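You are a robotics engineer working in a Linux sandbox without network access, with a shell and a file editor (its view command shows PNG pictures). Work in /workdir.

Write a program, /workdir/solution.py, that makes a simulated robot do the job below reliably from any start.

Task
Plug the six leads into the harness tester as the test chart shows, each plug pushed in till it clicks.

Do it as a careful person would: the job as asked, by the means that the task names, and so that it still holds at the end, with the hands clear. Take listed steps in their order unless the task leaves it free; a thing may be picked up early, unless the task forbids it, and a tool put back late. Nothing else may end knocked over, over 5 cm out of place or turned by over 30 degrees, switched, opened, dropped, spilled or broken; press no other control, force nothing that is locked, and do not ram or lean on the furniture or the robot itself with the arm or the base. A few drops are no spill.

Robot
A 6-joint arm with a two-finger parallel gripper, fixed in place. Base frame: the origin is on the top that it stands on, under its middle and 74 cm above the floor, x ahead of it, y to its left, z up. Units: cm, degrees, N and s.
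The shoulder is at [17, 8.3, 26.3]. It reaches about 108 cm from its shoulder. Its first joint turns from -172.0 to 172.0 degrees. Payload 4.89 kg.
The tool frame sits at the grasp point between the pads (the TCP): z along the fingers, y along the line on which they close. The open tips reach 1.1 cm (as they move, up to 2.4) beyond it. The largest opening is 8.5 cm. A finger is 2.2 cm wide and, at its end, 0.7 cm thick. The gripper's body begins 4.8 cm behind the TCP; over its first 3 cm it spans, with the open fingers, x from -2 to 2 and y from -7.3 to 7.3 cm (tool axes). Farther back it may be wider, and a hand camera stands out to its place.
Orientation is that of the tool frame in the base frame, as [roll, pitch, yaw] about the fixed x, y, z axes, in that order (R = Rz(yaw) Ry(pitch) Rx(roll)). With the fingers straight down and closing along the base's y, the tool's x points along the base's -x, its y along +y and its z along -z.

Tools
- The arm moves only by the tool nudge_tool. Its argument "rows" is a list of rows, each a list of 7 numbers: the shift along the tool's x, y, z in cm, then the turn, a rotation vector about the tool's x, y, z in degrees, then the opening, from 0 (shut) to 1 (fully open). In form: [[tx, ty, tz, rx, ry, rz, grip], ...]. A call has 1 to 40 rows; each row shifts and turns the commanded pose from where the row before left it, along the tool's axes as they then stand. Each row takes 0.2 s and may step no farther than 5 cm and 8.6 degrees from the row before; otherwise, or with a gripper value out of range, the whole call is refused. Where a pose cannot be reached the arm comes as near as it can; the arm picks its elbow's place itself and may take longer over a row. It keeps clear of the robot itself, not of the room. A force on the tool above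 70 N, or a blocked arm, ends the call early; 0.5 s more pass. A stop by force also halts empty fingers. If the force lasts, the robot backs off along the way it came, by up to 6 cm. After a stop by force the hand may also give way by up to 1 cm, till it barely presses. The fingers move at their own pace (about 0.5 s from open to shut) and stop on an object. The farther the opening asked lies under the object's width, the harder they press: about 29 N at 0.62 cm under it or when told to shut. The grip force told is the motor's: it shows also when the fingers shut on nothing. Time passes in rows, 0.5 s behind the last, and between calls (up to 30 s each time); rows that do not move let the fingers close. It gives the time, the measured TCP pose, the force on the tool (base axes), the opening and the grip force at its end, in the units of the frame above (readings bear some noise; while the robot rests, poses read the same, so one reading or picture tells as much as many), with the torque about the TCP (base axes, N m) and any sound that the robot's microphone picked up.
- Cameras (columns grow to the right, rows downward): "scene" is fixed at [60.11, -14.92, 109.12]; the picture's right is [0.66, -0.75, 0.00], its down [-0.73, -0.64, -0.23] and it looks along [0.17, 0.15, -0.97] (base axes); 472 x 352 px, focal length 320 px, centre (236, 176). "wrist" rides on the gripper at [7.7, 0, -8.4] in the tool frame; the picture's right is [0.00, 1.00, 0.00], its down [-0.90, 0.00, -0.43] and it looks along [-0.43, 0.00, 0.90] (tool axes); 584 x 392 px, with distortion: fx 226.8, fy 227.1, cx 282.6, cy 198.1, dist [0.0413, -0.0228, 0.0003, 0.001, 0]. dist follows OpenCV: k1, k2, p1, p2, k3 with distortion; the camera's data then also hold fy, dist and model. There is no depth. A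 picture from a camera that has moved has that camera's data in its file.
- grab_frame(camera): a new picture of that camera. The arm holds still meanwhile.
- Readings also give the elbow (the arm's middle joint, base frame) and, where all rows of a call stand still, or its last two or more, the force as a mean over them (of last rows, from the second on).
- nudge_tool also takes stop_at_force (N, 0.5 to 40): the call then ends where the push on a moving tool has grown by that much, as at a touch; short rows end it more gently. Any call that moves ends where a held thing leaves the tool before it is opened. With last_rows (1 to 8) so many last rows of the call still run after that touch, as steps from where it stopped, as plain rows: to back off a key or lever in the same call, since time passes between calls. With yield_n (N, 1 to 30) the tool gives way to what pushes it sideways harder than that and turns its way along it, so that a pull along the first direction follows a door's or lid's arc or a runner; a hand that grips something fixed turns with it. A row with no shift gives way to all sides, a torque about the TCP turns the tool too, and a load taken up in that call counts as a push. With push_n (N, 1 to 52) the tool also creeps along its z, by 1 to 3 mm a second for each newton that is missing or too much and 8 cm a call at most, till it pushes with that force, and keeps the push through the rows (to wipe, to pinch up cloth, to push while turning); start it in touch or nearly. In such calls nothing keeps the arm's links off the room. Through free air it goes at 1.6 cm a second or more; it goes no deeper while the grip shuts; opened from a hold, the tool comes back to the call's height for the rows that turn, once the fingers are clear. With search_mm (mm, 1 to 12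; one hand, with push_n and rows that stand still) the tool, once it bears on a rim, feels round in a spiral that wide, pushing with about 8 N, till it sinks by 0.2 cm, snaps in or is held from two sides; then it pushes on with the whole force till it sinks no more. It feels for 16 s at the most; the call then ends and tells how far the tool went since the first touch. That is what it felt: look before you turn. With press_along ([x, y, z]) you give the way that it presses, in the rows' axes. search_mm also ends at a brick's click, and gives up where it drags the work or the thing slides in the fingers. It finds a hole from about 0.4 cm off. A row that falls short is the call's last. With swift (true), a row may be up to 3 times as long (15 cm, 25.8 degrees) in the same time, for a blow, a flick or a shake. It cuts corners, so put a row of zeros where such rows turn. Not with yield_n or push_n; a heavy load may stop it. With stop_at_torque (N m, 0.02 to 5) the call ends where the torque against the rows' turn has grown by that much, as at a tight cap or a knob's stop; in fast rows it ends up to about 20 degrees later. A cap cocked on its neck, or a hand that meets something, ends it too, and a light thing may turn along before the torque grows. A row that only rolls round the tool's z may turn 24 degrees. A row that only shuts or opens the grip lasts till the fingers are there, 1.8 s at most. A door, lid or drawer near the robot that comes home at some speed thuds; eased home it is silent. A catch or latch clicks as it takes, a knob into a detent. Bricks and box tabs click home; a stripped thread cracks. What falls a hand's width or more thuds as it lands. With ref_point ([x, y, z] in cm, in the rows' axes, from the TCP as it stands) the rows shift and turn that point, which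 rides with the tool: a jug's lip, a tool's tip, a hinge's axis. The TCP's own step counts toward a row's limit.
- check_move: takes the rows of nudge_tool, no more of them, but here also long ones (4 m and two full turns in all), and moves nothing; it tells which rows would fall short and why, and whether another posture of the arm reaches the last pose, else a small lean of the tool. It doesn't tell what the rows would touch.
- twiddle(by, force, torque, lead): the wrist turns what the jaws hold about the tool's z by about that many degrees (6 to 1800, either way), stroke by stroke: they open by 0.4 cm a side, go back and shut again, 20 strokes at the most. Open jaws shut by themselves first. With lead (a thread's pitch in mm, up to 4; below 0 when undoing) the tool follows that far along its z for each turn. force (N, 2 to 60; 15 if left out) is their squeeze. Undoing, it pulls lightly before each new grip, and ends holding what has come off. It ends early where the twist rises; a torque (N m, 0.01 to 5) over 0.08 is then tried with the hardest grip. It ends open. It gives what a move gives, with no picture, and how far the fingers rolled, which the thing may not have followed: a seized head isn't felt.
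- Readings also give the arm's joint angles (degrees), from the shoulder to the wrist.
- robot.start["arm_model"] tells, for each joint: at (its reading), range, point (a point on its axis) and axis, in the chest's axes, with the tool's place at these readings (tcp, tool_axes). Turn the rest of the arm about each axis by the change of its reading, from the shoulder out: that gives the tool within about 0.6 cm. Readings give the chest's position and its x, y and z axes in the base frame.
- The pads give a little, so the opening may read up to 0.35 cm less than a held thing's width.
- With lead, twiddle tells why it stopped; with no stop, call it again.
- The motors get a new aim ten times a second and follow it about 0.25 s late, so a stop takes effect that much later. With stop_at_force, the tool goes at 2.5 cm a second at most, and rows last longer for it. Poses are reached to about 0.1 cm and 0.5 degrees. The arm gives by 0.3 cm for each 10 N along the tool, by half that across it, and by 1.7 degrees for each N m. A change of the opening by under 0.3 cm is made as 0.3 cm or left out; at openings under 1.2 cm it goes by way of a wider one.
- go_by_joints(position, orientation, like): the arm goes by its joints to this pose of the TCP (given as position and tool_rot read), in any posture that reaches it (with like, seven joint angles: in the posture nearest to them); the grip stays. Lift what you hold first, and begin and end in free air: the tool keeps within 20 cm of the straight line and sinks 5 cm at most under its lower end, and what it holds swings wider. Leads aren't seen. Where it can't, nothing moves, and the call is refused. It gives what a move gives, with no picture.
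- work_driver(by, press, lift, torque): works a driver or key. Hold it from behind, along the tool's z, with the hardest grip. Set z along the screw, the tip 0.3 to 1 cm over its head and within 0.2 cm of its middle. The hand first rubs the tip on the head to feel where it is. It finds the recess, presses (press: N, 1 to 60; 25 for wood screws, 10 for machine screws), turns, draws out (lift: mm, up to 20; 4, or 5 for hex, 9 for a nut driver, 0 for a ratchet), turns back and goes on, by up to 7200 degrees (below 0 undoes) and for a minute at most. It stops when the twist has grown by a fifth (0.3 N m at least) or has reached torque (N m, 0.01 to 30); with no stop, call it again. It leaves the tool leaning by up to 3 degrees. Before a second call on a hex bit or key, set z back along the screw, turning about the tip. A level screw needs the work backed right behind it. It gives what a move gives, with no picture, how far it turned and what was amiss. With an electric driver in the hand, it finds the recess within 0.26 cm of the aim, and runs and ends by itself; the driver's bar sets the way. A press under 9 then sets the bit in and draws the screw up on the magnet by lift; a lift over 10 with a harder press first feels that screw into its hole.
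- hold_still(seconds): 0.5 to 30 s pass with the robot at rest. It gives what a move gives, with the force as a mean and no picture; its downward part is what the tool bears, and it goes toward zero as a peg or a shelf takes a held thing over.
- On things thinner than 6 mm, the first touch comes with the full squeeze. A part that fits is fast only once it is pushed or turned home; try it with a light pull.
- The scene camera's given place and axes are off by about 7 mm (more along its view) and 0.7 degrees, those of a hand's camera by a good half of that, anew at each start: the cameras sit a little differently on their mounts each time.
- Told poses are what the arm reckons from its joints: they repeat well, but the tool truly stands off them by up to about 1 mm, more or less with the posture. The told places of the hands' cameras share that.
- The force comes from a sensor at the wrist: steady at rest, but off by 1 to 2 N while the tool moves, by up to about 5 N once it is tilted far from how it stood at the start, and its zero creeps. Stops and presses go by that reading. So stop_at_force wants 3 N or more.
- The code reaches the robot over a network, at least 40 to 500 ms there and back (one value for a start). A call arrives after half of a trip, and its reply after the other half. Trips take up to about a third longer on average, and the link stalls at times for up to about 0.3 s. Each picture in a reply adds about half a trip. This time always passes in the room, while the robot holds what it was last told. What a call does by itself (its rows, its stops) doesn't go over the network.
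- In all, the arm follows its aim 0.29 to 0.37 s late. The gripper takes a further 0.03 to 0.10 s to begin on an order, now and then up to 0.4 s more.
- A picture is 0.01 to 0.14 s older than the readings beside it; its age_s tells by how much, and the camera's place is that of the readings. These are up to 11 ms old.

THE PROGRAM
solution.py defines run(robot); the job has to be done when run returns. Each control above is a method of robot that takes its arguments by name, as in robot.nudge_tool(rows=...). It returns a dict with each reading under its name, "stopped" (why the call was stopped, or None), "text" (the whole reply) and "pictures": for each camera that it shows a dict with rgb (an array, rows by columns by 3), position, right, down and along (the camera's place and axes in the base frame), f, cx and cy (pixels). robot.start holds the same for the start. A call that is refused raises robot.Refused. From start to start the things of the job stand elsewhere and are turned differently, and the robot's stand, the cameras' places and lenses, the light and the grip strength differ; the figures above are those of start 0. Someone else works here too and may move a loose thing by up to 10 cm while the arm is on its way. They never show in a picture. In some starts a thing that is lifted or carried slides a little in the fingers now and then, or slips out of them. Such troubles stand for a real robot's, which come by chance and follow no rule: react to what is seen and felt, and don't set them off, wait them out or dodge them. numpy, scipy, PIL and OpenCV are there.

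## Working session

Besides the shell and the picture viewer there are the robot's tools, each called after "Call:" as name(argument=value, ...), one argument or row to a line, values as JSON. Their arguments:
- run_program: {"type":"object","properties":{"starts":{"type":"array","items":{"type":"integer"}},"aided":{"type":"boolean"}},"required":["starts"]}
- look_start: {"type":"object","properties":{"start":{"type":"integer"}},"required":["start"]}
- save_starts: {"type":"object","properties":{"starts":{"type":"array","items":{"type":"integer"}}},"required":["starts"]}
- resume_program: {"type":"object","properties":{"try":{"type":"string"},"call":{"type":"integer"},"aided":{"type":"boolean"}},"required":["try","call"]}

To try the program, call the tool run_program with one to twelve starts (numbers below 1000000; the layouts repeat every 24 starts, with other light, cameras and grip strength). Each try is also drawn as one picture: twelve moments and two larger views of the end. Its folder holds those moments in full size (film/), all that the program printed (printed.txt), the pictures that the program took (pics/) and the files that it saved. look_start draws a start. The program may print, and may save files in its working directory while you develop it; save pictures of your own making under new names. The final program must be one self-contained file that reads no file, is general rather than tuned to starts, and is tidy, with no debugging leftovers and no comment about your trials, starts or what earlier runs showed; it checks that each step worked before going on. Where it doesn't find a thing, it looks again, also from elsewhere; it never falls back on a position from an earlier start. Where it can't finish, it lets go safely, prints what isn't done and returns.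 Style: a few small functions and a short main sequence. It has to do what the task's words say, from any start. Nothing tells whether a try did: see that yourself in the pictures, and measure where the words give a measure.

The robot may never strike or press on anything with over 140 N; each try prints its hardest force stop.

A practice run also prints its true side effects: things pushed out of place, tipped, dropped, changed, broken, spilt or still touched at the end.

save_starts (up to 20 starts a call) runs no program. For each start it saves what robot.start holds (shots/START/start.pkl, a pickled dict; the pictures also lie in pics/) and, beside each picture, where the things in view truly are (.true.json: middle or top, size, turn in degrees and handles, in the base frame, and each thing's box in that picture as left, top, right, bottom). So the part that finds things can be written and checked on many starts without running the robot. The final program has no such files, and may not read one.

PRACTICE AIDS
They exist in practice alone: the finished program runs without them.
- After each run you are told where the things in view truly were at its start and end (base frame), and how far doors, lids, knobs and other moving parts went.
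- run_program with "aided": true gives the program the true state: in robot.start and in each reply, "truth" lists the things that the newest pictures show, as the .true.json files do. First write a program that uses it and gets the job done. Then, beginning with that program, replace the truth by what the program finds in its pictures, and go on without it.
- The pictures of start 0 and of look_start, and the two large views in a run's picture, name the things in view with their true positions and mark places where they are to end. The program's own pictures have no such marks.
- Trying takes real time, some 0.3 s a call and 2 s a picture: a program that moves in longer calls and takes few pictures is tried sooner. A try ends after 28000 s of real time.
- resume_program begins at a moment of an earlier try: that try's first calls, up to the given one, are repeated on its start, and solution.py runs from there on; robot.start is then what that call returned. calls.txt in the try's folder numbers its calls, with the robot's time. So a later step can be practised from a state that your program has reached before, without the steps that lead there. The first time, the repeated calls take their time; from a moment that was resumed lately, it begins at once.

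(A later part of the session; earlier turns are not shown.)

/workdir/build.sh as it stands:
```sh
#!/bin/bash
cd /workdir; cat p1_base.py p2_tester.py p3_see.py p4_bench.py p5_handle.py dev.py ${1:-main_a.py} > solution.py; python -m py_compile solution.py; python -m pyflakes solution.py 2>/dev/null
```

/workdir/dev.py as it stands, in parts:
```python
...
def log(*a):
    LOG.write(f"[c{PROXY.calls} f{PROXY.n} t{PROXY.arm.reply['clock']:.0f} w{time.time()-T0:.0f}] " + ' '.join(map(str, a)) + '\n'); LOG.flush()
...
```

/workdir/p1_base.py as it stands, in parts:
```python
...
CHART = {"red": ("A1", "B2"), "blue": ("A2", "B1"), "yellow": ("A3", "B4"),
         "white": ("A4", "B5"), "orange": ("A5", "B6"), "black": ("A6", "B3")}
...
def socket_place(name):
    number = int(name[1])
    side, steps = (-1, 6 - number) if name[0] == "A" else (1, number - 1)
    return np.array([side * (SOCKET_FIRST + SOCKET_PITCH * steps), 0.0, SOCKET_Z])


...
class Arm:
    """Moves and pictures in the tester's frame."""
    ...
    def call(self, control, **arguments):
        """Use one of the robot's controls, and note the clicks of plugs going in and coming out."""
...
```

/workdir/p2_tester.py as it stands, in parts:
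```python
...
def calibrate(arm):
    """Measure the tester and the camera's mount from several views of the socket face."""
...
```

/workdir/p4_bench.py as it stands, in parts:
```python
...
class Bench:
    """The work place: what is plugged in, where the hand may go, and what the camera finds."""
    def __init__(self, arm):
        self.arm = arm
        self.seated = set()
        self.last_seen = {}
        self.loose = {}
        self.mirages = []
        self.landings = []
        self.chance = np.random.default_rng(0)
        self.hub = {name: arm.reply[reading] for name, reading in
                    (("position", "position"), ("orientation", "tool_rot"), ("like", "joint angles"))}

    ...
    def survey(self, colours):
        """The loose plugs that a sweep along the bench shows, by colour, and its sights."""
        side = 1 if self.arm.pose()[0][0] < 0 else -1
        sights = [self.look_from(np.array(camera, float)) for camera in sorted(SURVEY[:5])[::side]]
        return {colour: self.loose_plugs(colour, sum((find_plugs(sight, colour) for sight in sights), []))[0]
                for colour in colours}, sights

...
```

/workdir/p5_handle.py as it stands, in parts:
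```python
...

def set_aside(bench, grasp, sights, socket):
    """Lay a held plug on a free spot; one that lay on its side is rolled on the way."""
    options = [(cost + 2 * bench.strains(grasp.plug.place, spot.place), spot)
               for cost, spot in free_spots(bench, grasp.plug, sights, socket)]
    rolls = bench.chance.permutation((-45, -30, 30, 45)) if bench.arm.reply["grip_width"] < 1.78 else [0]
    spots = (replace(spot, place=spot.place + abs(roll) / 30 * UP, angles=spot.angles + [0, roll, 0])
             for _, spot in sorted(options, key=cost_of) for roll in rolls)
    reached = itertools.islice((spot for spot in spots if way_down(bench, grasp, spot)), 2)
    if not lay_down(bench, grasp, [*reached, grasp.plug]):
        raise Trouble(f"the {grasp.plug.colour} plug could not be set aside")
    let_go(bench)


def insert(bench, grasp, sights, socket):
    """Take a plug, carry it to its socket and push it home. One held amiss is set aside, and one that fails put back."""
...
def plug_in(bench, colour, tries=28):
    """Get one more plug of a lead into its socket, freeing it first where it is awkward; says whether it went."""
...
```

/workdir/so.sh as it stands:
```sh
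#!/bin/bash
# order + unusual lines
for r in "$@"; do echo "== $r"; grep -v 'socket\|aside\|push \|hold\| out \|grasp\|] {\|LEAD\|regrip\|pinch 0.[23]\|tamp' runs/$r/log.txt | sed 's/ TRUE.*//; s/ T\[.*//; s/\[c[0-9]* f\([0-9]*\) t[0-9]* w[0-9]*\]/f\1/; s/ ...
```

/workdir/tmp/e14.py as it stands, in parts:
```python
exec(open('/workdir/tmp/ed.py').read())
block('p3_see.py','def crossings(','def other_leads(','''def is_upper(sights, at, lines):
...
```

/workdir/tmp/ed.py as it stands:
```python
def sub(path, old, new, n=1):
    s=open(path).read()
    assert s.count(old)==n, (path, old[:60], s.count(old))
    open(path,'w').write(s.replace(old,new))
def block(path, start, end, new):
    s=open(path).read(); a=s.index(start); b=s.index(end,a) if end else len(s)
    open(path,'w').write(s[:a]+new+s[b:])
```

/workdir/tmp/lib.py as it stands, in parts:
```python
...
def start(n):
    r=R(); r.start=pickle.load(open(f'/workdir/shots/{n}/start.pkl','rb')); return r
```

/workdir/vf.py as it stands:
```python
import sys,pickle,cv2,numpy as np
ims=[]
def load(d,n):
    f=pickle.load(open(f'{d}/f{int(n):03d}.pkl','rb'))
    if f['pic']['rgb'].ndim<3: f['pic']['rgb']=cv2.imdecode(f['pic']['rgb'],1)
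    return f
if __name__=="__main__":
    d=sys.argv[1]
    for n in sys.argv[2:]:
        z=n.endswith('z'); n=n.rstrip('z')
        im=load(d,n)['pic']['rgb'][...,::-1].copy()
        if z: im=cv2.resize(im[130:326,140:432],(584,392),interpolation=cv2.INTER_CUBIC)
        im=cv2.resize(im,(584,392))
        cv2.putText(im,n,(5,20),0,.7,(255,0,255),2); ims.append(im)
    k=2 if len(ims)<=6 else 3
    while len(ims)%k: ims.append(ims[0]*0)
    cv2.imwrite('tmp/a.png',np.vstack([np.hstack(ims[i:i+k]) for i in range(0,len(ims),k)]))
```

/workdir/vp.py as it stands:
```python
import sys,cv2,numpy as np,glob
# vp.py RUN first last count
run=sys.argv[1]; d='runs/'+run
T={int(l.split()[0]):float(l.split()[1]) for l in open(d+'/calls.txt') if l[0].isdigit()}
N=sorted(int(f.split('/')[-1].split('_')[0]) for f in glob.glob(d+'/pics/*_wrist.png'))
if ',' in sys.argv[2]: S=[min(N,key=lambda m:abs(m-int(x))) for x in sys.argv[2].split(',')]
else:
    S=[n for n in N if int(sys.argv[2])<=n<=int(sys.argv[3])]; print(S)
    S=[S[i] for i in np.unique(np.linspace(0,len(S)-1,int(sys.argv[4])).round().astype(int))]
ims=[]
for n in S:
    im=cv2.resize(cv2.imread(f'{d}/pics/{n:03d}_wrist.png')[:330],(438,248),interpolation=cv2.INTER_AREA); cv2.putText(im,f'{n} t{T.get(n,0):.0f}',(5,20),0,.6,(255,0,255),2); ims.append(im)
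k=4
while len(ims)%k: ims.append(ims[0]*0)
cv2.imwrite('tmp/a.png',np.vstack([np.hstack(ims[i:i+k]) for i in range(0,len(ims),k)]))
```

View /workdir/tmp/a.png

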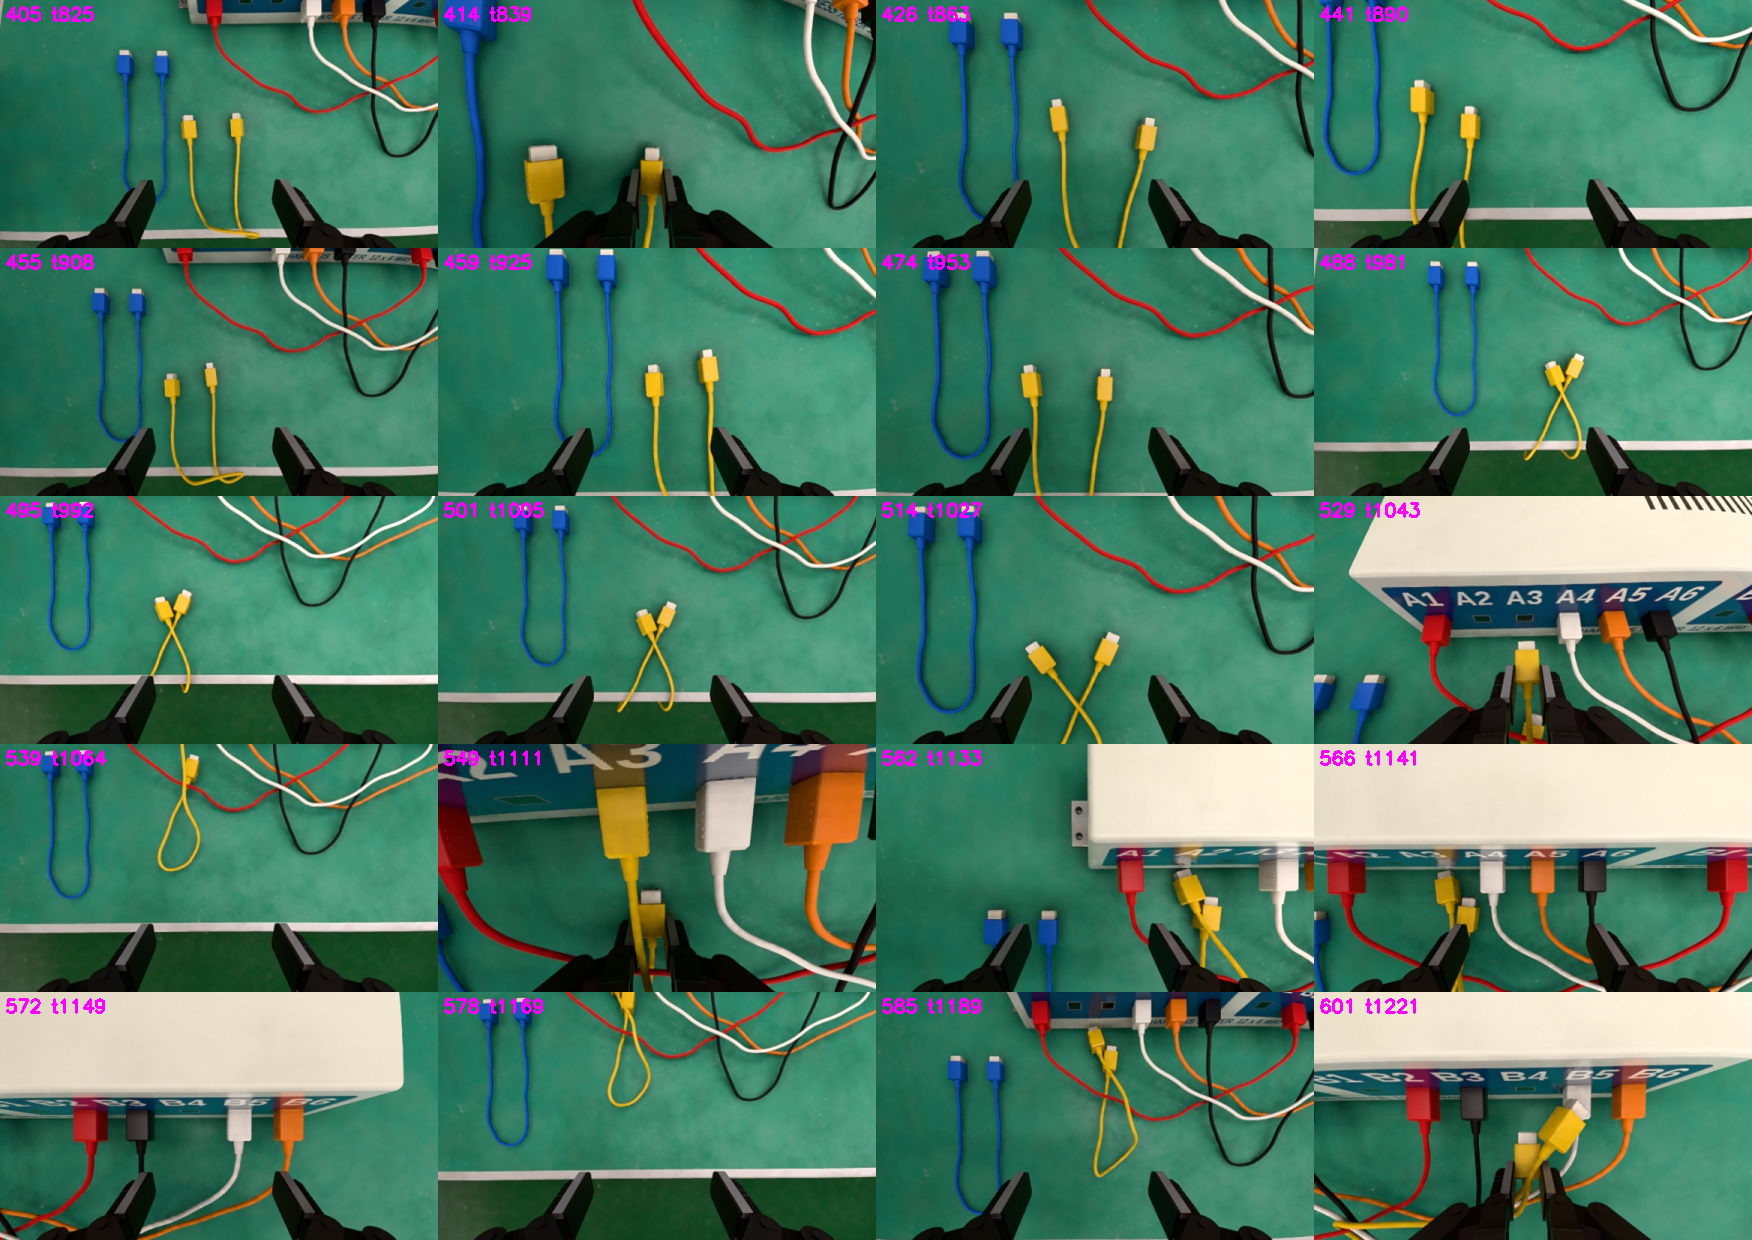

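```bash
cd /workdir && cat > tmp/t32.py <<'E'
import glob,re
import numpy as np
rows=[]
for f in sorted(glob.glob('/workdir/runs/05[3-9]*/log.txt')):
    run=f.split('/')[3]; k=int(run.split('start')[1])%24
    L=open(f).read().split('\n')
    for i,l in enumerate(L):
        m=re.search(r' f(\d+) .*LIFT (\w+) \[(.*?)\] \[(.*?)\] ([\d.]+) ([\d.]+)',l)
        if not m: continue
        lane=next((x for x in L[i:i+4] if 'lane' in x),None)
        if not lane: continue
        q=re.search(r'lane \[(.*?)\] \[(.*?)\]',lane)
        c=m[2]; a=np.array(m[4].split(),float); b=np.array(q[2].split(),float); p=np.array(q[1].split(),float)
        cur=None; lay=0; tr=0; widths=[]
        for x in L[i:]:
            if 'LEAD' in x: cur=x.split()[-1]
            if cur==c and 'lay down' in x and 'True' in x: lay+=1
            if cur==c and 'TROUBLE' in x: tr+=1
            g=re.search(r'\] grasp .* ([\d.]+) (True|False)$',x)
            if cur==c and g: widths.append(g[1])
        end=L[-2]; 
        rows.append((k,f"{run[:3]}_{run[9:]} L{k} f{m[1]} {c[:3]} at{np.array(m[3].split(),float)[:2].round()} h{a[0]:.0f} t{a[2]:.0f} w{m[6]} -> x{p[0]:.0f} h{b[0]:.0f} t{b[2]:.0f} {'FLIP' if a[0]*b[0]<0 else ''} lay{lay} tr{tr} {' '.join(widths[:6])} {'CAP' if 'CAPPED' in end else ''}"))
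for _,r in sorted(rows): print(r)
E
python tmp/t32.py
```

```text
Traceback (most recent call last):
  File "/workdir/tmp/t32.py", line 13, in <module>
    c=m[2]; a=np.array(m[4].split(),float); b=np.array(q[2].split(),float); p=np.array(q[1].split(),float)
                                                       ~^^^
TypeError: 'NoneType' object is not subscriptable
```

```bash
cd /workdir && sed -i 's/        c=m\[2\]; a=/        if not q: continue\n        c=m[2]; a=/' tmp/t32.py && python tmp/t32.py
```

```text
056_480 L0 f12 red at[ 14. -24.] h-84 t45 w0.33 -> x13 h-70 t25  lay0 tr0 1.93 1.88 
054_410 L2 f12 whi at[ -5. -32.] h13 t5 w26.6 -> x-23 h90 t5  lay0 tr0 1.92 1.89 
056_482 L2 f12 whi at[ -5. -32.] h13 t5 w0.31 -> x-13 h90 t5  lay0 tr0 1.93 1.93 
057_554 L2 f12 whi at[ -5. -32.] h13 t5 w0.37 -> x-24 h90 t5  lay0 tr0  CAP
059_578 L2 f22 whi at[ -4. -32.] h17 t45 w0.32 -> x-24 h90 t25  lay0 tr0 1.89 1.92 
059_602 L2 f12 whi at[ -5. -32.] h13 t5 w0.27 -> x-24 h90 t5  lay0 tr0 1.94 1.94 
054_412 L4 f12 red at[ 14. -31.] h83 t5 w25.8 -> x5 h90 t5  lay0 tr0 1.89 1.92 1.89 
055_412 L4 f12 red at[ 17. -31.] h-54 t5 w0.4 -> x5 h90 t5 FLIP lay0 tr0  
056_484 L4 f12 red at[ 18. -29.] h-10 t5 w0.37 -> x4 h90 t5 FLIP lay0 tr0 1.87 1.9 
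054_415 L7 f12 yel at[ 17. -28.] h15 t5 w25.9 -> x-25 h90 t5  lay0 tr0 1.92 1.92 
056_487 L7 f12 yel at[ 17. -29.] h38 t5 w0.37 -> x-25 h90 t5  lay0 tr0 1.63 1.89 1.89 
055_392 L8 f12 red at[ 10. -28.] h-87 t25 w0.27 -> x6 h-90 t30  lay0 tr0  
056_488 L8 f12 red at[  9. -28.] h-87 t25 w0.32 -> x8 h-90 t25  lay0 tr0 1.6 1.6 1.6 1.64 1.6 1.92 
057_560 L8 f12 red at[ 10. -28.] h-83 t25 w0.33 -> x-2 h70 t25 FLIP lay0 tr0 1.92 1.89 
058_609 L9 f12 bla at[ 14. -32.] h112 t5 w0.23 -> x19 h90 t-15  lay0 tr0  
058_633 L9 f12 bla at[ 14. -32.] h-66 t5 w0.37 -> x20 h-70 t5  lay0 tr0  
054_418 L10 f12 ora at[  6. -29.] h11 t5 w26.8 -> x-8 h90 t5  lay0 tr0 1.87 1.87 
054_442 L10 f12 ora at[  6. -28.] h16 t5 w27.8 -> x-8 h90 t5  lay0 tr1 1.89 1.92 
055_418 L10 f12 ora at[  5. -32.] h114 t5 w0.33 -> x-8 h90 t5  lay0 tr0  
056_490 L10 f12 ora at[  6. -29.] h11 t5 w0.37 -> x-9 h90 t5  lay0 tr0 1.87 1.9 
054_419 L11 f17 yel at[ 16. -32.] h-43 t45 w25.7 -> x-4 h90 t30 FLIP lay0 tr0 1.92 1.92 1.92 
054_443 L11 f13 yel at[ 19. -28.] h-5 t5 w30.7 -> x-4 h90 t5 FLIP lay0 tr62  CAP
054_467 L11 f12 yel at[ 17. -31.] h7 t5 w26.8 -> x-4 h90 t5  lay0 tr1 1.88 1.92 1.92 
055_419 L11 f12 yel at[ 17. -32.] h7 t5 w0.35 -> x-3 h90 t5  lay0 tr0  
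055_443 L11 f13 yel at[ 17. -32.] h-14 t45 w0.31 -> x-11 h90 t30 FLIP lay0 tr0  
055_443 L11 f19 ora at[ -5. -28.] h-69 t25 w0.36 -> x-3 h90 t30 FLIP lay0 tr0  
056_491 L11 f12 yel at[ 17. -32.] h-13 t45 w0.29 -> x26 h-70 t25  lay0 tr0 1.92 1.96 
056_515 L11 f12 yel at[ 17. -32.] h7 t5 w0.41 -> x20 h90 t-15  lay0 tr0 1.92 1.92 
056_539 L11 f12 yel at[ 17. -32.] h7 t5 w0.36 -> x20 h90 t-15  lay0 tr0 1.87 1.93 
057_563 L11 f12 yel at[ 17. -32.] h7 t5 w0.33 -> x18 h90 t-15  lay0 tr0 1.88 1.91 
057_587 L11 f12 yel at[ 17. -31.] h11 t5 w0.33 -> x18 h90 t-15  lay1 tr1 1.91 1.91 1.87 
055_399 L15 f12 yel at[ 28. -27.] h-84 t25 w0.32 -> x-3 h90 t30 FLIP lay0 tr0  
055_423 L15 f12 yel at[ 28. -27.] h-80 t25 w0.32 -> x-3 h90 t30 FLIP lay0 tr0  
055_423 L15 f18 yel at[ -3. -28.] h-71 t5 w0.36 -> x-3 h90 t5 FLIP lay0 tr0  
056_495 L15 f12 yel at[ 28. -27.] h-82 t25 w0.34 -> x-18 h55 t25 FLIP lay0 tr3 1.94 1.86 1.94 
056_519 L15 f12 yel at[ 28. -27.] h-86 t25 w0.36 -> x-18 h55 t25 FLIP lay0 tr5 1.96 2.12 1.93 1.93 1.88 1.88 CAP
056_543 L15 f12 yel at[ 28. -27.] h-84 t25 w0.31 -> x-18 h55 t25 FLIP lay0 tr0 1.92 1.92 CAP
057_567 L15 f12 yel at[ 28. -27.] h-86 t25 w0.36 -> x0 h90 t25 FLIP lay0 tr0 1.87 1.92 
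057_591 L15 f12 yel at[ 28. -27.] h-82 t25 w0.32 -> x0 h90 t25 FLIP lay0 tr0 1.93 1.87 
057_615 L15 f12 yel at[ 28. -27.] h-82 t25 w0.32 -> x0 h90 t25 FLIP lay0 tr0 1.93 1.93 
057_639 L15 f12 yel at[ 28. -27.] h-85 t25 w0.32 -> x0 h90 t25 FLIP lay0 tr0 1.92 1.89 
058_593 L17 f12 bla at[ 23. -33.] h-37 t45 w0.36 -> x30 h-70 t25  lay0 tr0  
058_617 L17 f12 bla at[ 19. -32.] h32 t5 w0.32 -> x19 h90 t-15  lay0 tr0  
058_641 L17 f12 bla at[ 19. -32.] h28 t5 w0.36 -> x19 h90 t-15  lay0 tr0  
058_665 L17 f12 bla at[ 19. -32.] h32 t5 w0.35 -> x19 h90 t-15  lay0 tr0  
058_689 L17 f12 bla at[ 19. -32.] h31 t5 w0.31 -> x19 h90 t-15  lay0 tr0  
059_597 L21 f14 yel at[ 30. -24.] h61 t5 w0.35 -> x23 h110 t5  lay8 tr12 2.4 1.6 2.37 1.6 1.92 2.24 CAP
058_598 L22 f12 bla at[ 27. -29.] h-110 t45 w0.32 -> x14 h-110 t25  lay0 tr0  
058_622 L22 f12 bla at[ 28. -30.] h-59 t45 w0.28 -> x14 h-110 t25  lay0 tr0  
```

```bash
cd /workdir && cat > tmp/t33.py <<'E'
import glob,re
import numpy as np
for f in sorted(glob.glob('/workdir/runs/0[45]*/log.txt')):
    run=f.split('/')[3]; k=int(run.split('start')[1])%24
    out=[];hit=False;cur=None;lifted=set();seq={}
    for l in open(f):
        m=re.search(r'LIFT (\w+)',l)
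        if m: lifted.add(m[1])
        m=re.search(r'\] plug (\w+) (\w\d) ',l)
        if m: cur=m[1]; sock=m[2]
        g=re.search(r'\] grasp .* ([\d.]+) (True|False)$',l.strip())
        if g and cur: seq.setdefault(cur,[]).append(f'{sock}:{g[1]}')
        g=re.search(r'regrip \[(.*?)\] ([\d.]+)',l)
        if g and cur and seq.get(cur): seq[cur][-1]=seq[cur][-1].split(':')[0]+':'+g[2]
        m=re.search(r'lay down \[.*?\] \[(.*?)\] True',l)
        if m and cur:
            r=float(m[1].split()[1])
            if abs(r) in(30,45): seq[cur].append(f'<{r:+.0f}>')
        if 'caught' in l and cur: seq.setdefault(cur,[]).append('caught')
        if 'push' in l and 'snap' in l and cur: seq.setdefault(cur,[]).append('IN')
    for c,s in seq.items():
        if any('<' in x for x in s): print(run[:3],run[9:],f'L{k}',c[:3],'LIFTED' if c in lifted else '',' '.join(s[:24]))
E
python tmp/t33.py | cut -c1-230
```

```text
057 554 L2 bla  B3:1.92 A6:1.92 IN B3:1.96 B3:1.59 <-30> B3:1.66 B3:1.66 B3:1.59 B3:1.63 B3:0.0 B3:0.67 B3:0.37 B3:1.66 <+30> B3:1.59 <+30> B3:1.59 <-30> B3:1.63 <+30> B3:1.59 <-30> B3:1.59
057 567 L15 bla  A6:1.61 <-30> A6:1.92 IN B3:1.87 IN
057 569 L17 bla  B3:1.92 caught B3:1.92 caught A6:1.59 <+30> A6:1.89 IN B3:1.92 caught B3:0.41 B3:1.92 B3:1.92 IN
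057 587 L11 bla  A6:1.91 IN B3:1.61 <-30> B3:1.61 <+30> B3:1.91 IN
057 591 L15 bla  A6:1.6 <-30> A6:1.87 IN B3:1.93 IN
057 615 L15 bla  A6:1.6 <-30> A6:1.6 <-30> A6:1.93 IN B3:1.93 IN
057 639 L15 bla  A6:1.6 <-30> A6:1.92 IN B3:1.92 IN
059 597 L21 yel LIFTED A3:1.63 <-30> A3:1.6 <+30> A3:1.63 <-45> B4:1.6 <-45> B4:1.92 B4:1.95 caught B4:1.92 IN A3:1.92 A3:0.0 A3:0.67 A3:0.0 A3:0.0 A3:0.0 A3:0.0 A3:0.0 A3:1.6 <-45> <-30>
059 761 L17 yel  A3:1.92 caught A3:0.0 B4:1.64 <-30> B4:1.61 <+30> B4:1.61 <+45> B4:1.61 <+45> B4:1.61 <-45> A3:1.61 <-45> A3:1.61 <-45> B4:1.61 <+45> B4:1.61 <+30> B4:1.61 <+45> B4:1.61
```

```bash
cd /workdir && awk '$2>380 && $2<480 {printf "%s@%s%s ", $1,$2,($4=="grab_frame"?"g":"")}' runs/060_start1019/calls.txt; grep -v "nudge_tool$\|grab_frame$\|check_move$" runs/060_start1019/calls.txt | head; python vp.py 060_start1019 165 232 12
```

```text
170@381.3 171@384.6 172@384.7g 173@386.2 174@386.4g 175@388.4 176@388.5g 177@390.4 178@390.7g 179@397.1 180@398.1 181@400.6 182@403.2 183@404.4 184@404.6g 185@406.1 186@407.3 187@408.5 188@408.6g 189@411.4 190@418.3 191@422.0 192@423.2 193@426.3 194@429.9 195@430.0g 196@431.8 197@431.9g 198@433.8 199@434.0g 200@439.8 201@440.8 202@443.9 203@445.1 204@445.3g 205@446.7 206@447.7 207@448.7 208@448.9g 209@450.1 210@451.6 211@455.5 212@459.5 213@462.3 214@462.4g 215@465.0 216@465.2g 217@467.4 218@467.6g 219@469.4 220@469.5g 221@471.4 222@471.5g 223@476.7 224@477.7 [165, 171, 173, 176, 178, 180, 182, 185, 187, 192, 198, 205, 207, 209, 211, 218, 222, 230, 232]
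```

View /workdir/tmp/a.png

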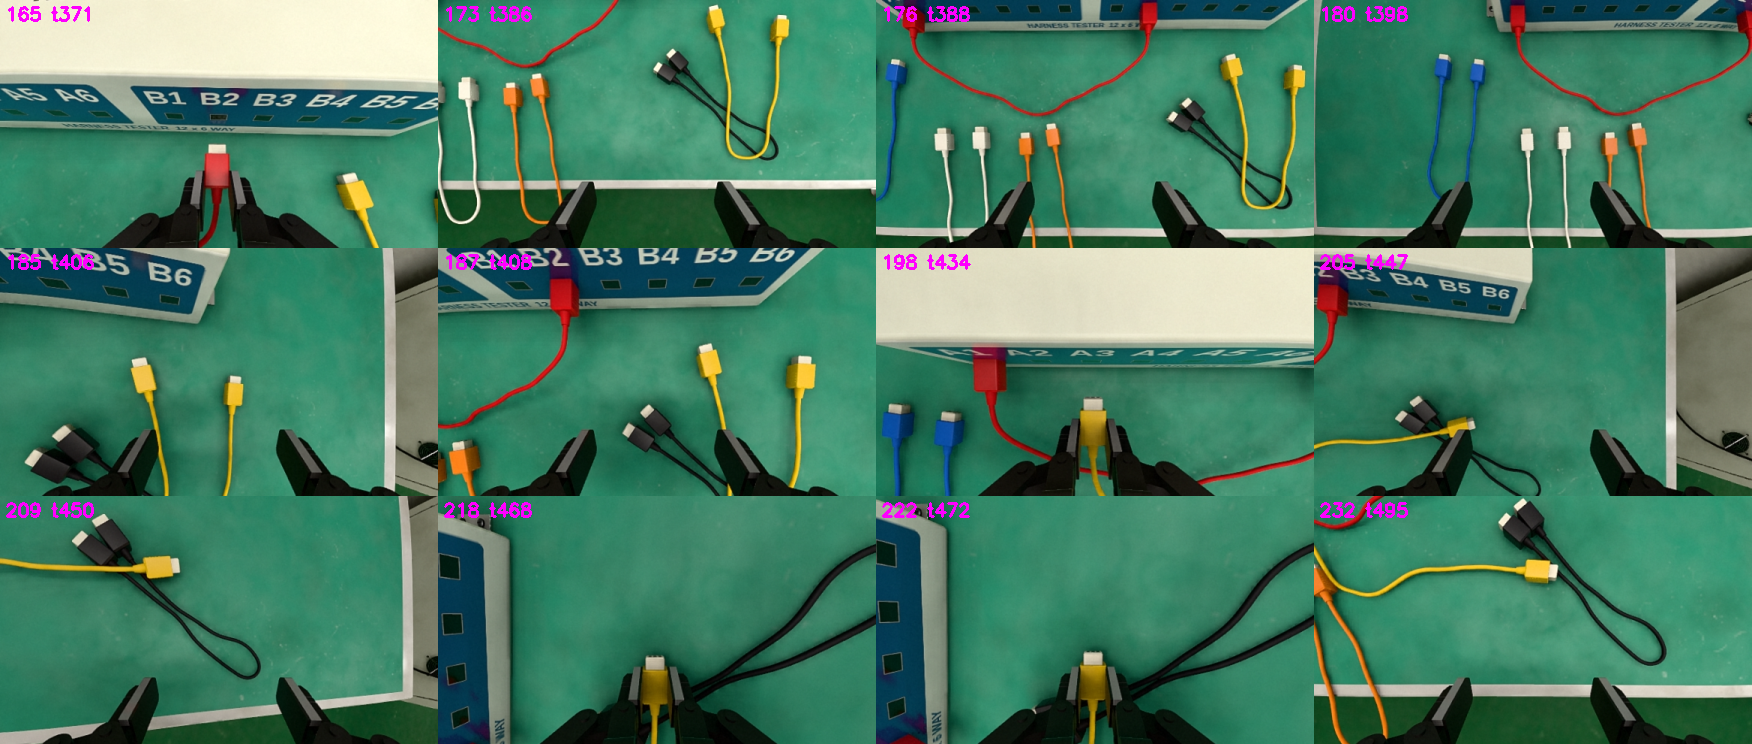

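```bash
cd /workdir && grep -l "stopped:" runs/0[45]*/log.txt | while read f; do grep -h -B2 -A2 "stopped:.*\(70\|force\)" $f | cut -c1-170 | head -5 | sed "s|^|${f:5:12} |"; done | head -40
```

```text
056_start519 [c396 f104 t872 w997] pinch 1.93
056_start519 [c411 f110 t895 w1029] plug yellow A3 [-5.37 -8.62  0.8 ] [15.1  0.   0. ] 0.67 0.55 TRUE d[-0.05  0.03  0.2 ] yaw -164 tilt 101 z [-0.2, 2.2]
056_start519 [c415 f110 t902 w1034]   stopped: stopped in row 1: the force on the tool passed its limit at 70 N (the readings are from after the stop); the commanded pose is now the m
056_start519 [c415 f110 t903 w1034] grasp [ 1.1  0.  22. ] 3.31 run-up 0 0.55 2.12 True
056_start519 [c418 f110 t907 w1040] regrip [ 1. 14.  0.] 0.0
```

```bash
cd /workdir && python - <<'E'
exec(open('/workdir/tmp/ed.py').read())
sub('p5_handle.py','''def set_aside(bench, grasp, sights, socket):
    """Lay a held plug on a free spot; one that lay on its side is rolled on the way."""
''','''def righting_rolls(bench, socket):
    """Rolls for a plug that lay on its side: outward, which also lays its lead's bend flat, but inward every third time."""
    bench.rolled.append(socket)
    side = np.sign(socket_place(socket)[0]) * (1 if bench.rolled.count(socket) % 3 else -1)
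    return 45 * side, 30 * side


def set_aside(bench, grasp, sights, socket):
    """Lay a held plug on a free spot; one that lay on its side is rolled on the way."""
''')
sub('p5_handle.py','bench.chance.permutation((-45, -30, 30, 45)) if','righting_rolls(bench, socket) if')
sub('p4_bench.py','''        self.landings = []
''','''        self.landings = []
        self.rolled = []
''')
E
cat > main_y.py <<'E'
def run(robot):
    s = pickle.load(open('/workdir/shots/7/start.pkl', 'rb'))
    for k in ('arm_model', 'chest position'): robot.start.setdefault(k, s[k])
    arm = Arm(robot)
    if 'joint angles' not in arm.reply: arm.reply = arm.call("hold_still", seconds=0.5)
    far = abs(robot.start['arm_model']['point'][0][0]) if 0 else 0
    arm.tester = np.array([76, 19.52, 0.]) if not USE597 else pickle.load(open('/workdir/runs/059_start597/calib.pkl', 'rb'))[0]
    globals()['rough_tester'] = lambda arm: arm.tester
    calibrate(arm)
    bench = Bench(arm)
    bench.survey(CHART)
    for _ in range(2): plug_in(bench, 'yellow', tries=8)
    log('SEATED', bench.seated)
USE597 = False
E
cat build.sh; ./build.sh main_y.py; sed -n '34,47p' runs/060_start1015/calls.txt | tr '\n' ';'; grep -n "LIFT\|lane\|OVER" runs/059_start597/log.txt | cut -c1-40; sed -n '38,52p' runs/059_start597/calls.txt | tr '\n' ';'
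```

```text
#!/bin/bash
cd /workdir; cat p1_base.py p2_tester.py p3_see.py p4_bench.py p5_handle.py dev.py ${1:-main_a.py} > solution.py; python -m py_compile solution.py; python -m pyflakes solution.py 2>/dev/null
34 52.8 s nudge_tool;35 53.9 s nudge_tool;36 64.2 s nudge_tool;37 70.6 s nudge_tool;38 81.0 s nudge_tool;39 91.1 s nudge_tool;40 101.0 s nudge_tool;41 107.3 s nudge_tool;42 108.4 s nudge_tool;43 111.8 s nudge_tool;44 115.7 s nudge_tool;45 115.8 s grab_frame;46 117.4 s nudge_tool;47 117.5 s grab_frame;1:[c35 f14 t42 w78] OVER [('yellow', 'bl
2:[c39 f14 t61 w85] LIFT yellow [ 29.5 -
3:[c41 f14 t77 w99] lane [ 22.7 -28.    
4:[c56 f19 t116 w154] OVER [] []
38 60.0 s nudge_tool;39 61.1 s nudge_tool;40 71.3 s nudge_tool;41 77.2 s nudge_tool;42 87.1 s nudge_tool;43 96.9 s nudge_tool;44 100.3 s nudge_tool;45 101.4 s nudge_tool;46 104.7 s nudge_tool;47 109.2 s nudge_tool;48 109.2 s grab_frame;49 110.8 s nudge_tool;50 110.9 s grab_frame;51 112.5 s nudge_tool;52 112.6 s grab_frame;
```

Call:
resume_program(
  try="060_start1015",
  call=44,
  aided=true,
)

```text
start 1015: the program ran to its end; ended at 854 s after 399 calls; force stops 0; side effects: none; picture: runs/061_start1015/film.png
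truly, at the start (base frame, cm): red lead middle [82.0, 0.5, 0.3]; red plug middle [82.6, 12.6, 0.8], turned -15.0 degrees; blue lead middle [40.7, 0.7, 0.3]; blue plug middle [38.1, 12.8, 0.8], turned -1.0 degrees; blue plug middle [43.7, 12.7, 0.8], turned -1.0 degrees; yellow lead middle [99.2, -3.8, 0.5]; yellow plug middle [104.4, 7.4, 0.8], turned -38.0 degrees; yellow plug middle [108.8, 4.2, 0.8], turned -40.0 degrees; white lead middle [60.7, -7.1, 0.3]; white plug middle [57.9, 4.9, 0.8], turned 0.0 degrees; white plug middle [63.5, 4.9, 0.8], turned 0.0 degrees; orange lead middle [71.4, -5.4, 0.3]; orange plug middle [68.9, 6.8, 0.8], turned 2.0 degrees; orange plug middle [72.8, 6.5, 0.8], turned 7.0 degrees; black lead middle [103.5, -2.5, 0.4]
truly, at the end (base frame, cm): red lead middle [82.0, 0.5, 0.3]; red plug middle [82.6, 12.6, 0.8], turned -15.0 degrees; red plug middle [88.0, 11.7, 0.8], turned -17.0 degrees; blue lead middle [40.7, 0.7, 0.3]; blue plug middle [38.1, 12.8, 0.8], turned -2.0 degrees; blue plug middle [43.7, 12.7, 0.8], turned -1.0 degrees; yellow lead middle [104.7, -0.5, 1.9]; yellow plug middle [94.6, -9.3, 1.0], turned 96.0 degrees; yellow plug middle [97.3, 10.2, 1.0], turned 81.0 degrees; white lead middle [60.9, -6.3, 0.3]; white plug middle [60.6, 5.8, 0.8], turned -8.0 degrees; orange lead middle [71.3, -5.0, 0.3]; orange plug middle [68.8, 7.2, 0.8], turned -5.0 degrees; orange plug middle [72.8, 6.9, 0.8], turned 10.0 degrees; black lead middle [89.0, -4.3, 0.3]; black plug middle [91.5, 7.4, 0.8], turned -25.0 degrees
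A step failed at 730 s: the yellow plug is no longer there.
A step failed at 769 s: the fingers came down on something.
```

```bash
cd /workdir; cut -c1-170 runs/061_start1015/log.txt | grep -v "socket\|aside \|\] out " | head -60
```

```text
[c37 f15 t163 w80] plug yellow B4 [-21.16 -16.26   1.01] [  1.7 -16.   -3.1] 0.87 0.62 TRUE d[-0.16  0.03  0.09] yaw -0 tilt 90 z [-0.1, 2.3]
[c41 f17 t168 w95] pull white nose 0.35 0.19 ['white'] [-17.7 -12.9   2.6] [-14.   0.   0.] lift 0.3 by [4.2 1.9]
[c45 f17 t187 w99] pinch 2.04
[c46 f17 t191 w101] pull stopped p[-13.54 -11.01   2.66] a[-20.2   0.   -0.3] F[0.1 1.1 1. ] T[-0.12  0.03  0.03] w2.0 []
[c56 f20 t205 w111] plug yellow B4 [-21.19 -16.28   0.96] [  2.1 -15.9  -3.4] 0.86 0.05 TRUE d[-0.13  0.05  0.14] yaw -0 tilt 90 z [-0.1, 2.3]
[c60 f20 t213 w113] grasp [  2.1 -15.9  18.6] 2.75 run-up 0 0.05 1.64 True
[c61 f21 t213 w114] hold 1.64 slid -0.13 turned -0.0 0.75 2 TRUE d[-0.05  0.02  0.12] yaw 1 tilt 90 z [-0.1, 2.3]
[c62 f21 t215 w115] lay down [-23.6 -19.    2.3] [12. 45.  0.] True
[c72 f24 t235 w129] plug yellow B4 [-23.94 -18.65   0.8 ] [7.7 0.  0. ] 0.81 0.14 TRUE d[-0.07  0.03  0.2 ] yaw 108 tilt 90 z [0.0, 1.9]
[c76 f24 t244 w132] grasp [ 7.7  0.  47. ] 2.75 run-up 0 0.14 1.6 True
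[c77 f25 t244 w133] hold 1.6 slid 0.02 turned -0.2 0.77 8 TRUE d[-0.02  0.01  0.16] yaw -24 tilt 89 z [0.0, 2.0]
[c78 f25 t246 w134] lay down [-21.1 -20.8   2.3] [-3. 45.  0.] True
[c88 f28 t266 w146] plug yellow B4 [-21.58 -20.68   0.8 ] [-2.5  0.   0. ] 0.8 0.06 TRUE d[-0.01  0.06  0.2 ] yaw 129 tilt 90 z [0.0, 1.9]
[c92 f28 t274 w148] grasp [-2.5  0.  22. ] 2.75 run-up 0 0.06 1.6 True
[c93 f29 t274 w149] hold 1.6 slid 0.01 turned 0.3 0.75 -3 TRUE d[-0.03  0.1   0.11] yaw 93 tilt 90 z [0.0, 1.9]
[c94 f29 t276 w150] lay down [-24.2 -23.1   2.3] [  8. -45.   0.] True
[c104 f32 t295 w162] plug yellow A3 [-27.17 -19.27   0.8 ] [-4.  0.  0.] 0.81 0.18 TRUE d[-0.02  0.04  0.2 ] yaw 16 tilt 90 z [0.0, 1.9]
[c108 f32 t304 w164] grasp [-4.  0. 47.] 2.75 run-up 0 0.18 1.6 True
[c109 f33 t304 w165] hold 1.6 slid 0.08 turned -1.2 0.75 -4 TRUE d[-0.03  0.01  0.28] yaw 69 tilt 90 z [0.0, 1.9]
[c110 f33 t306 w166] lay down [-26.7 -14.2   2.3] [ -5. -45.   0.] True
[c120 f36 t326 w179] plug yellow A3 [-24.88 -16.14   0.8 ] [-34.8   0.    0. ] 0.8 0.21 TRUE d[-0.11  0.02  0.2 ] yaw -50 tilt 90 z [0.0, 1.9]
[c124 f36 t337 w181] grasp [-34.8   0.   47. ] 2.75 run-up 0 0.21 1.6 True
[c125 f37 t337 w182] hold 1.6 slid 0.1 turned -1.1 0.76 -35 TRUE d[-0.04  0.06  0.18] yaw 146 tilt 90 z [0.0, 1.9]
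[c126 f37 t338 w183] lay down [-35.9 -14.3   1.8] [ -0. -30.   0.] True
[c136 f40 t360 w197] plug yellow A3 [-35.35 -14.87   0.8 ] [-9.3  0.   0. ] 0.81 0.37 TRUE d[-0.05  0.05  0.2 ] yaw -35 tilt 90 z [0.0, 1.9]
[c140 f40 t370 w200] grasp [-9.3  0.  47. ] 2.75 run-up 0 0.37 1.6 True
[c141 f41 t370 w200] hold 1.6 slid 0.1 turned -0.2 0.73 -9 TRUE d[-0.05  0.1   0.22] yaw 141 tilt 90 z [0.0, 1.9]
[c142 f41 t372 w201] lay down [-37.7 -13.9   2.3] [ 1. 45.  0.] True
[c152 f44 t391 w214] plug yellow A3 [-39.25 -13.99   0.8 ] [5.9 0.  0. ] 0.82 0.05 TRUE d[ 0.04 -0.03  0.3 ] yaw 5 tilt 90 z [-0.1, 2.3]
[c156 f44 t400 w217] grasp [ 5.9  0.  22. ] 2.75 run-up 0 0.05 2.08 True
[c157 f45 t400 w218] hold 2.08 slid -0.14 turned -0.4 0.81 6 TRUE d[-0.09 -0.01  0.3 ] yaw 5 tilt 90 z [-0.1, 2.3]
[c162 f46 t420 w234] hold 2.08 slid 0.01 turned -0.2 0.79 1 TRUE d[-0.06  0.11  0.28] yaw 1 tilt 90 z [5.1, 7.5]
[c164 f46 t426 w237] push A3 (0, 0, 0) [-0.07  0.31 -0.09] 1.6 [] True [-0.  0.  0.]
[c165 f46 t429 w238] push A3 (0, 0, 6) [ 0.08  0.39 -0.08] 1.6 [] True [-0.  0.  0.]
[c166 f46 t432 w240] push A3 (0, 0, -6) [ 0.06  0.23 -0.07] 1.6 [] True [-0.  0.  0.]
[c168 f46 t437 w243] push A3 (0, 0, 0) [-0.02  0.3   0.17] 1.6 [] True [-0.  0.  0.]
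[c169 f46 t440 w245] push A3 (0, 0, 6) [-0.02  0.35  0.17] 1.6 [] True [-0.  0.  0.]
[c170 f46 t443 w246] push A3 (0, 0, -6) [0.   0.26 0.16] 1.6 [] True [-0.  0.  0.]
[c172 f46 t448 w249] push A3 (0, 0, 0) [-0.1   0.32 -0.03] 1.6 [] True [-0.  0.  0.]
[c173 f46 t450 w251] push A3 (0, 0, 6) [-0.02  0.41 -0.07] 1.6 [] True [-0.  0.  0.]
[c174 f46 t453 w253] push A3 (0, 0, -6) [-0.03  0.3  -0.05] 1.6 [] True [-0.  0.  0.]
[c178 f46 t462 w257] push A3 (0, 0, 0) [-0.05  0.34  0.01] 1.6 [] True [-0. -4.  0.]
[c179 f46 t464 w259] push A3 (0, 0, 6) [-0.05  0.45 -0.09] 1.6 [] True [-0. -4.  0.]
[c180 f46 t468 w260] push A3 (0, 0, -6) [0.02 0.31 0.02] 1.6 [] True [-0. -4.  0.]
[c184 f46 t476 w264] push A3 (0, 0, 0) [-0.05  0.37 -0.13] 1.6 [] True [-0.  4.  0.]
[c185 f46 t478 w266] push A3 (0, 0, 6) [-0.07  0.5  -0.09] 1.6 [] True [-0.  4.  0.]
[c186 f46 t481 w267] push A3 (0, 0, -6) [-0.01  0.32 -0.11] 1.6 [] True [-0.  4.  0.]
[c190 f46 t490 w272] push A3 (0, 0, 0) [-0.18  0.39 -0.07] 1.6 [] True [-0.  0.  0.]
[c191 f46 t492 w273] push A3 (0, 0, 6) [-0.22  0.5  -0.14] 1.6 [] True [-0.  0.  0.]
[c192 f46 t495 w274] push A3 (0, 0, -6) [-0.14  0.35 -0.08] 1.6 [] True [-0.  0.  0.]
[c196 f46 t504 w279] push A3 (0, 0, 0) [-0.07  0.42 -0.01] 1.6 [] True [-0.  0.  0.]
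[c197 f46 t506 w280] push A3 (0, 0, 6) [-0.08  0.5  -0.01] 1.6 [] True [-0.  0.  0.]
[c198 f46 t510 w282] push A3 (0, 0, -6) [-0.02  0.31 -0.01] 1.6 [] True [-0.  0.  0.]
[c202 f46 t518 w286] push A3 (0, 0, 0) [-0.18  0.35  0.58] 1.6 [] True [-0.  0.  0.]
[c203 f46 t521 w287] push A3 (0, 0, 6) [-0.16  0.36  0.62] 1.6 [] True [-0.  0.  0.]
[c204 f46 t524 w289] push A3 (0, 0, -6) [-0.18  0.33  0.64] 1.6 [] True [-0.  0.  0.]
[c213 f46 t540 w293] tamp A3 [] p[-16.08  -3.47   5.98
[c226 f51 t555 w302] plug yellow B4 [-17.12  -6.04   1.02] [11.3  0.  -6.9] 0.84 0.0 TRUE d[-0.09  0.01  0.08] yaw -79 tilt 86 z [-0.1, 2.2]
[c230 f51 t563 w303] grasp [11.3  0.  15.1] 2.75 run-up 0 0.0 1.6 True
[c231 f52 t563 w308] hold 1.6 slid -0.17 turned -0.0 0.75 12 TRUE d[-0.09  0.02 -0.03] yaw -83 tilt 86 z [-0.1, 2.1]
```

```bash
cd /workdir && ./so.sh 061_start1015 >/dev/null; python - <<'E'
import sys,cv2,numpy as np
sys.path.insert(0,'/workdir')
from vf import load
ims=[]
for n in (1,8,9,10,13,16,17,18,22,26,30,34):
    im=load('runs/061_start1015',str(n))['pic']['rgb'][...,::-1].copy()
    im=im[40:392,40:544].copy(); cv2.putText(im,str(n),(5,20),0,.6,(255,0,255),2); ims.append(im)
cv2.imwrite('tmp/a.png',np.vstack([np.hstack(ims[i:i+4]) for i in range(0,len(ims),4)]))
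E
```

```text
(no output)
```

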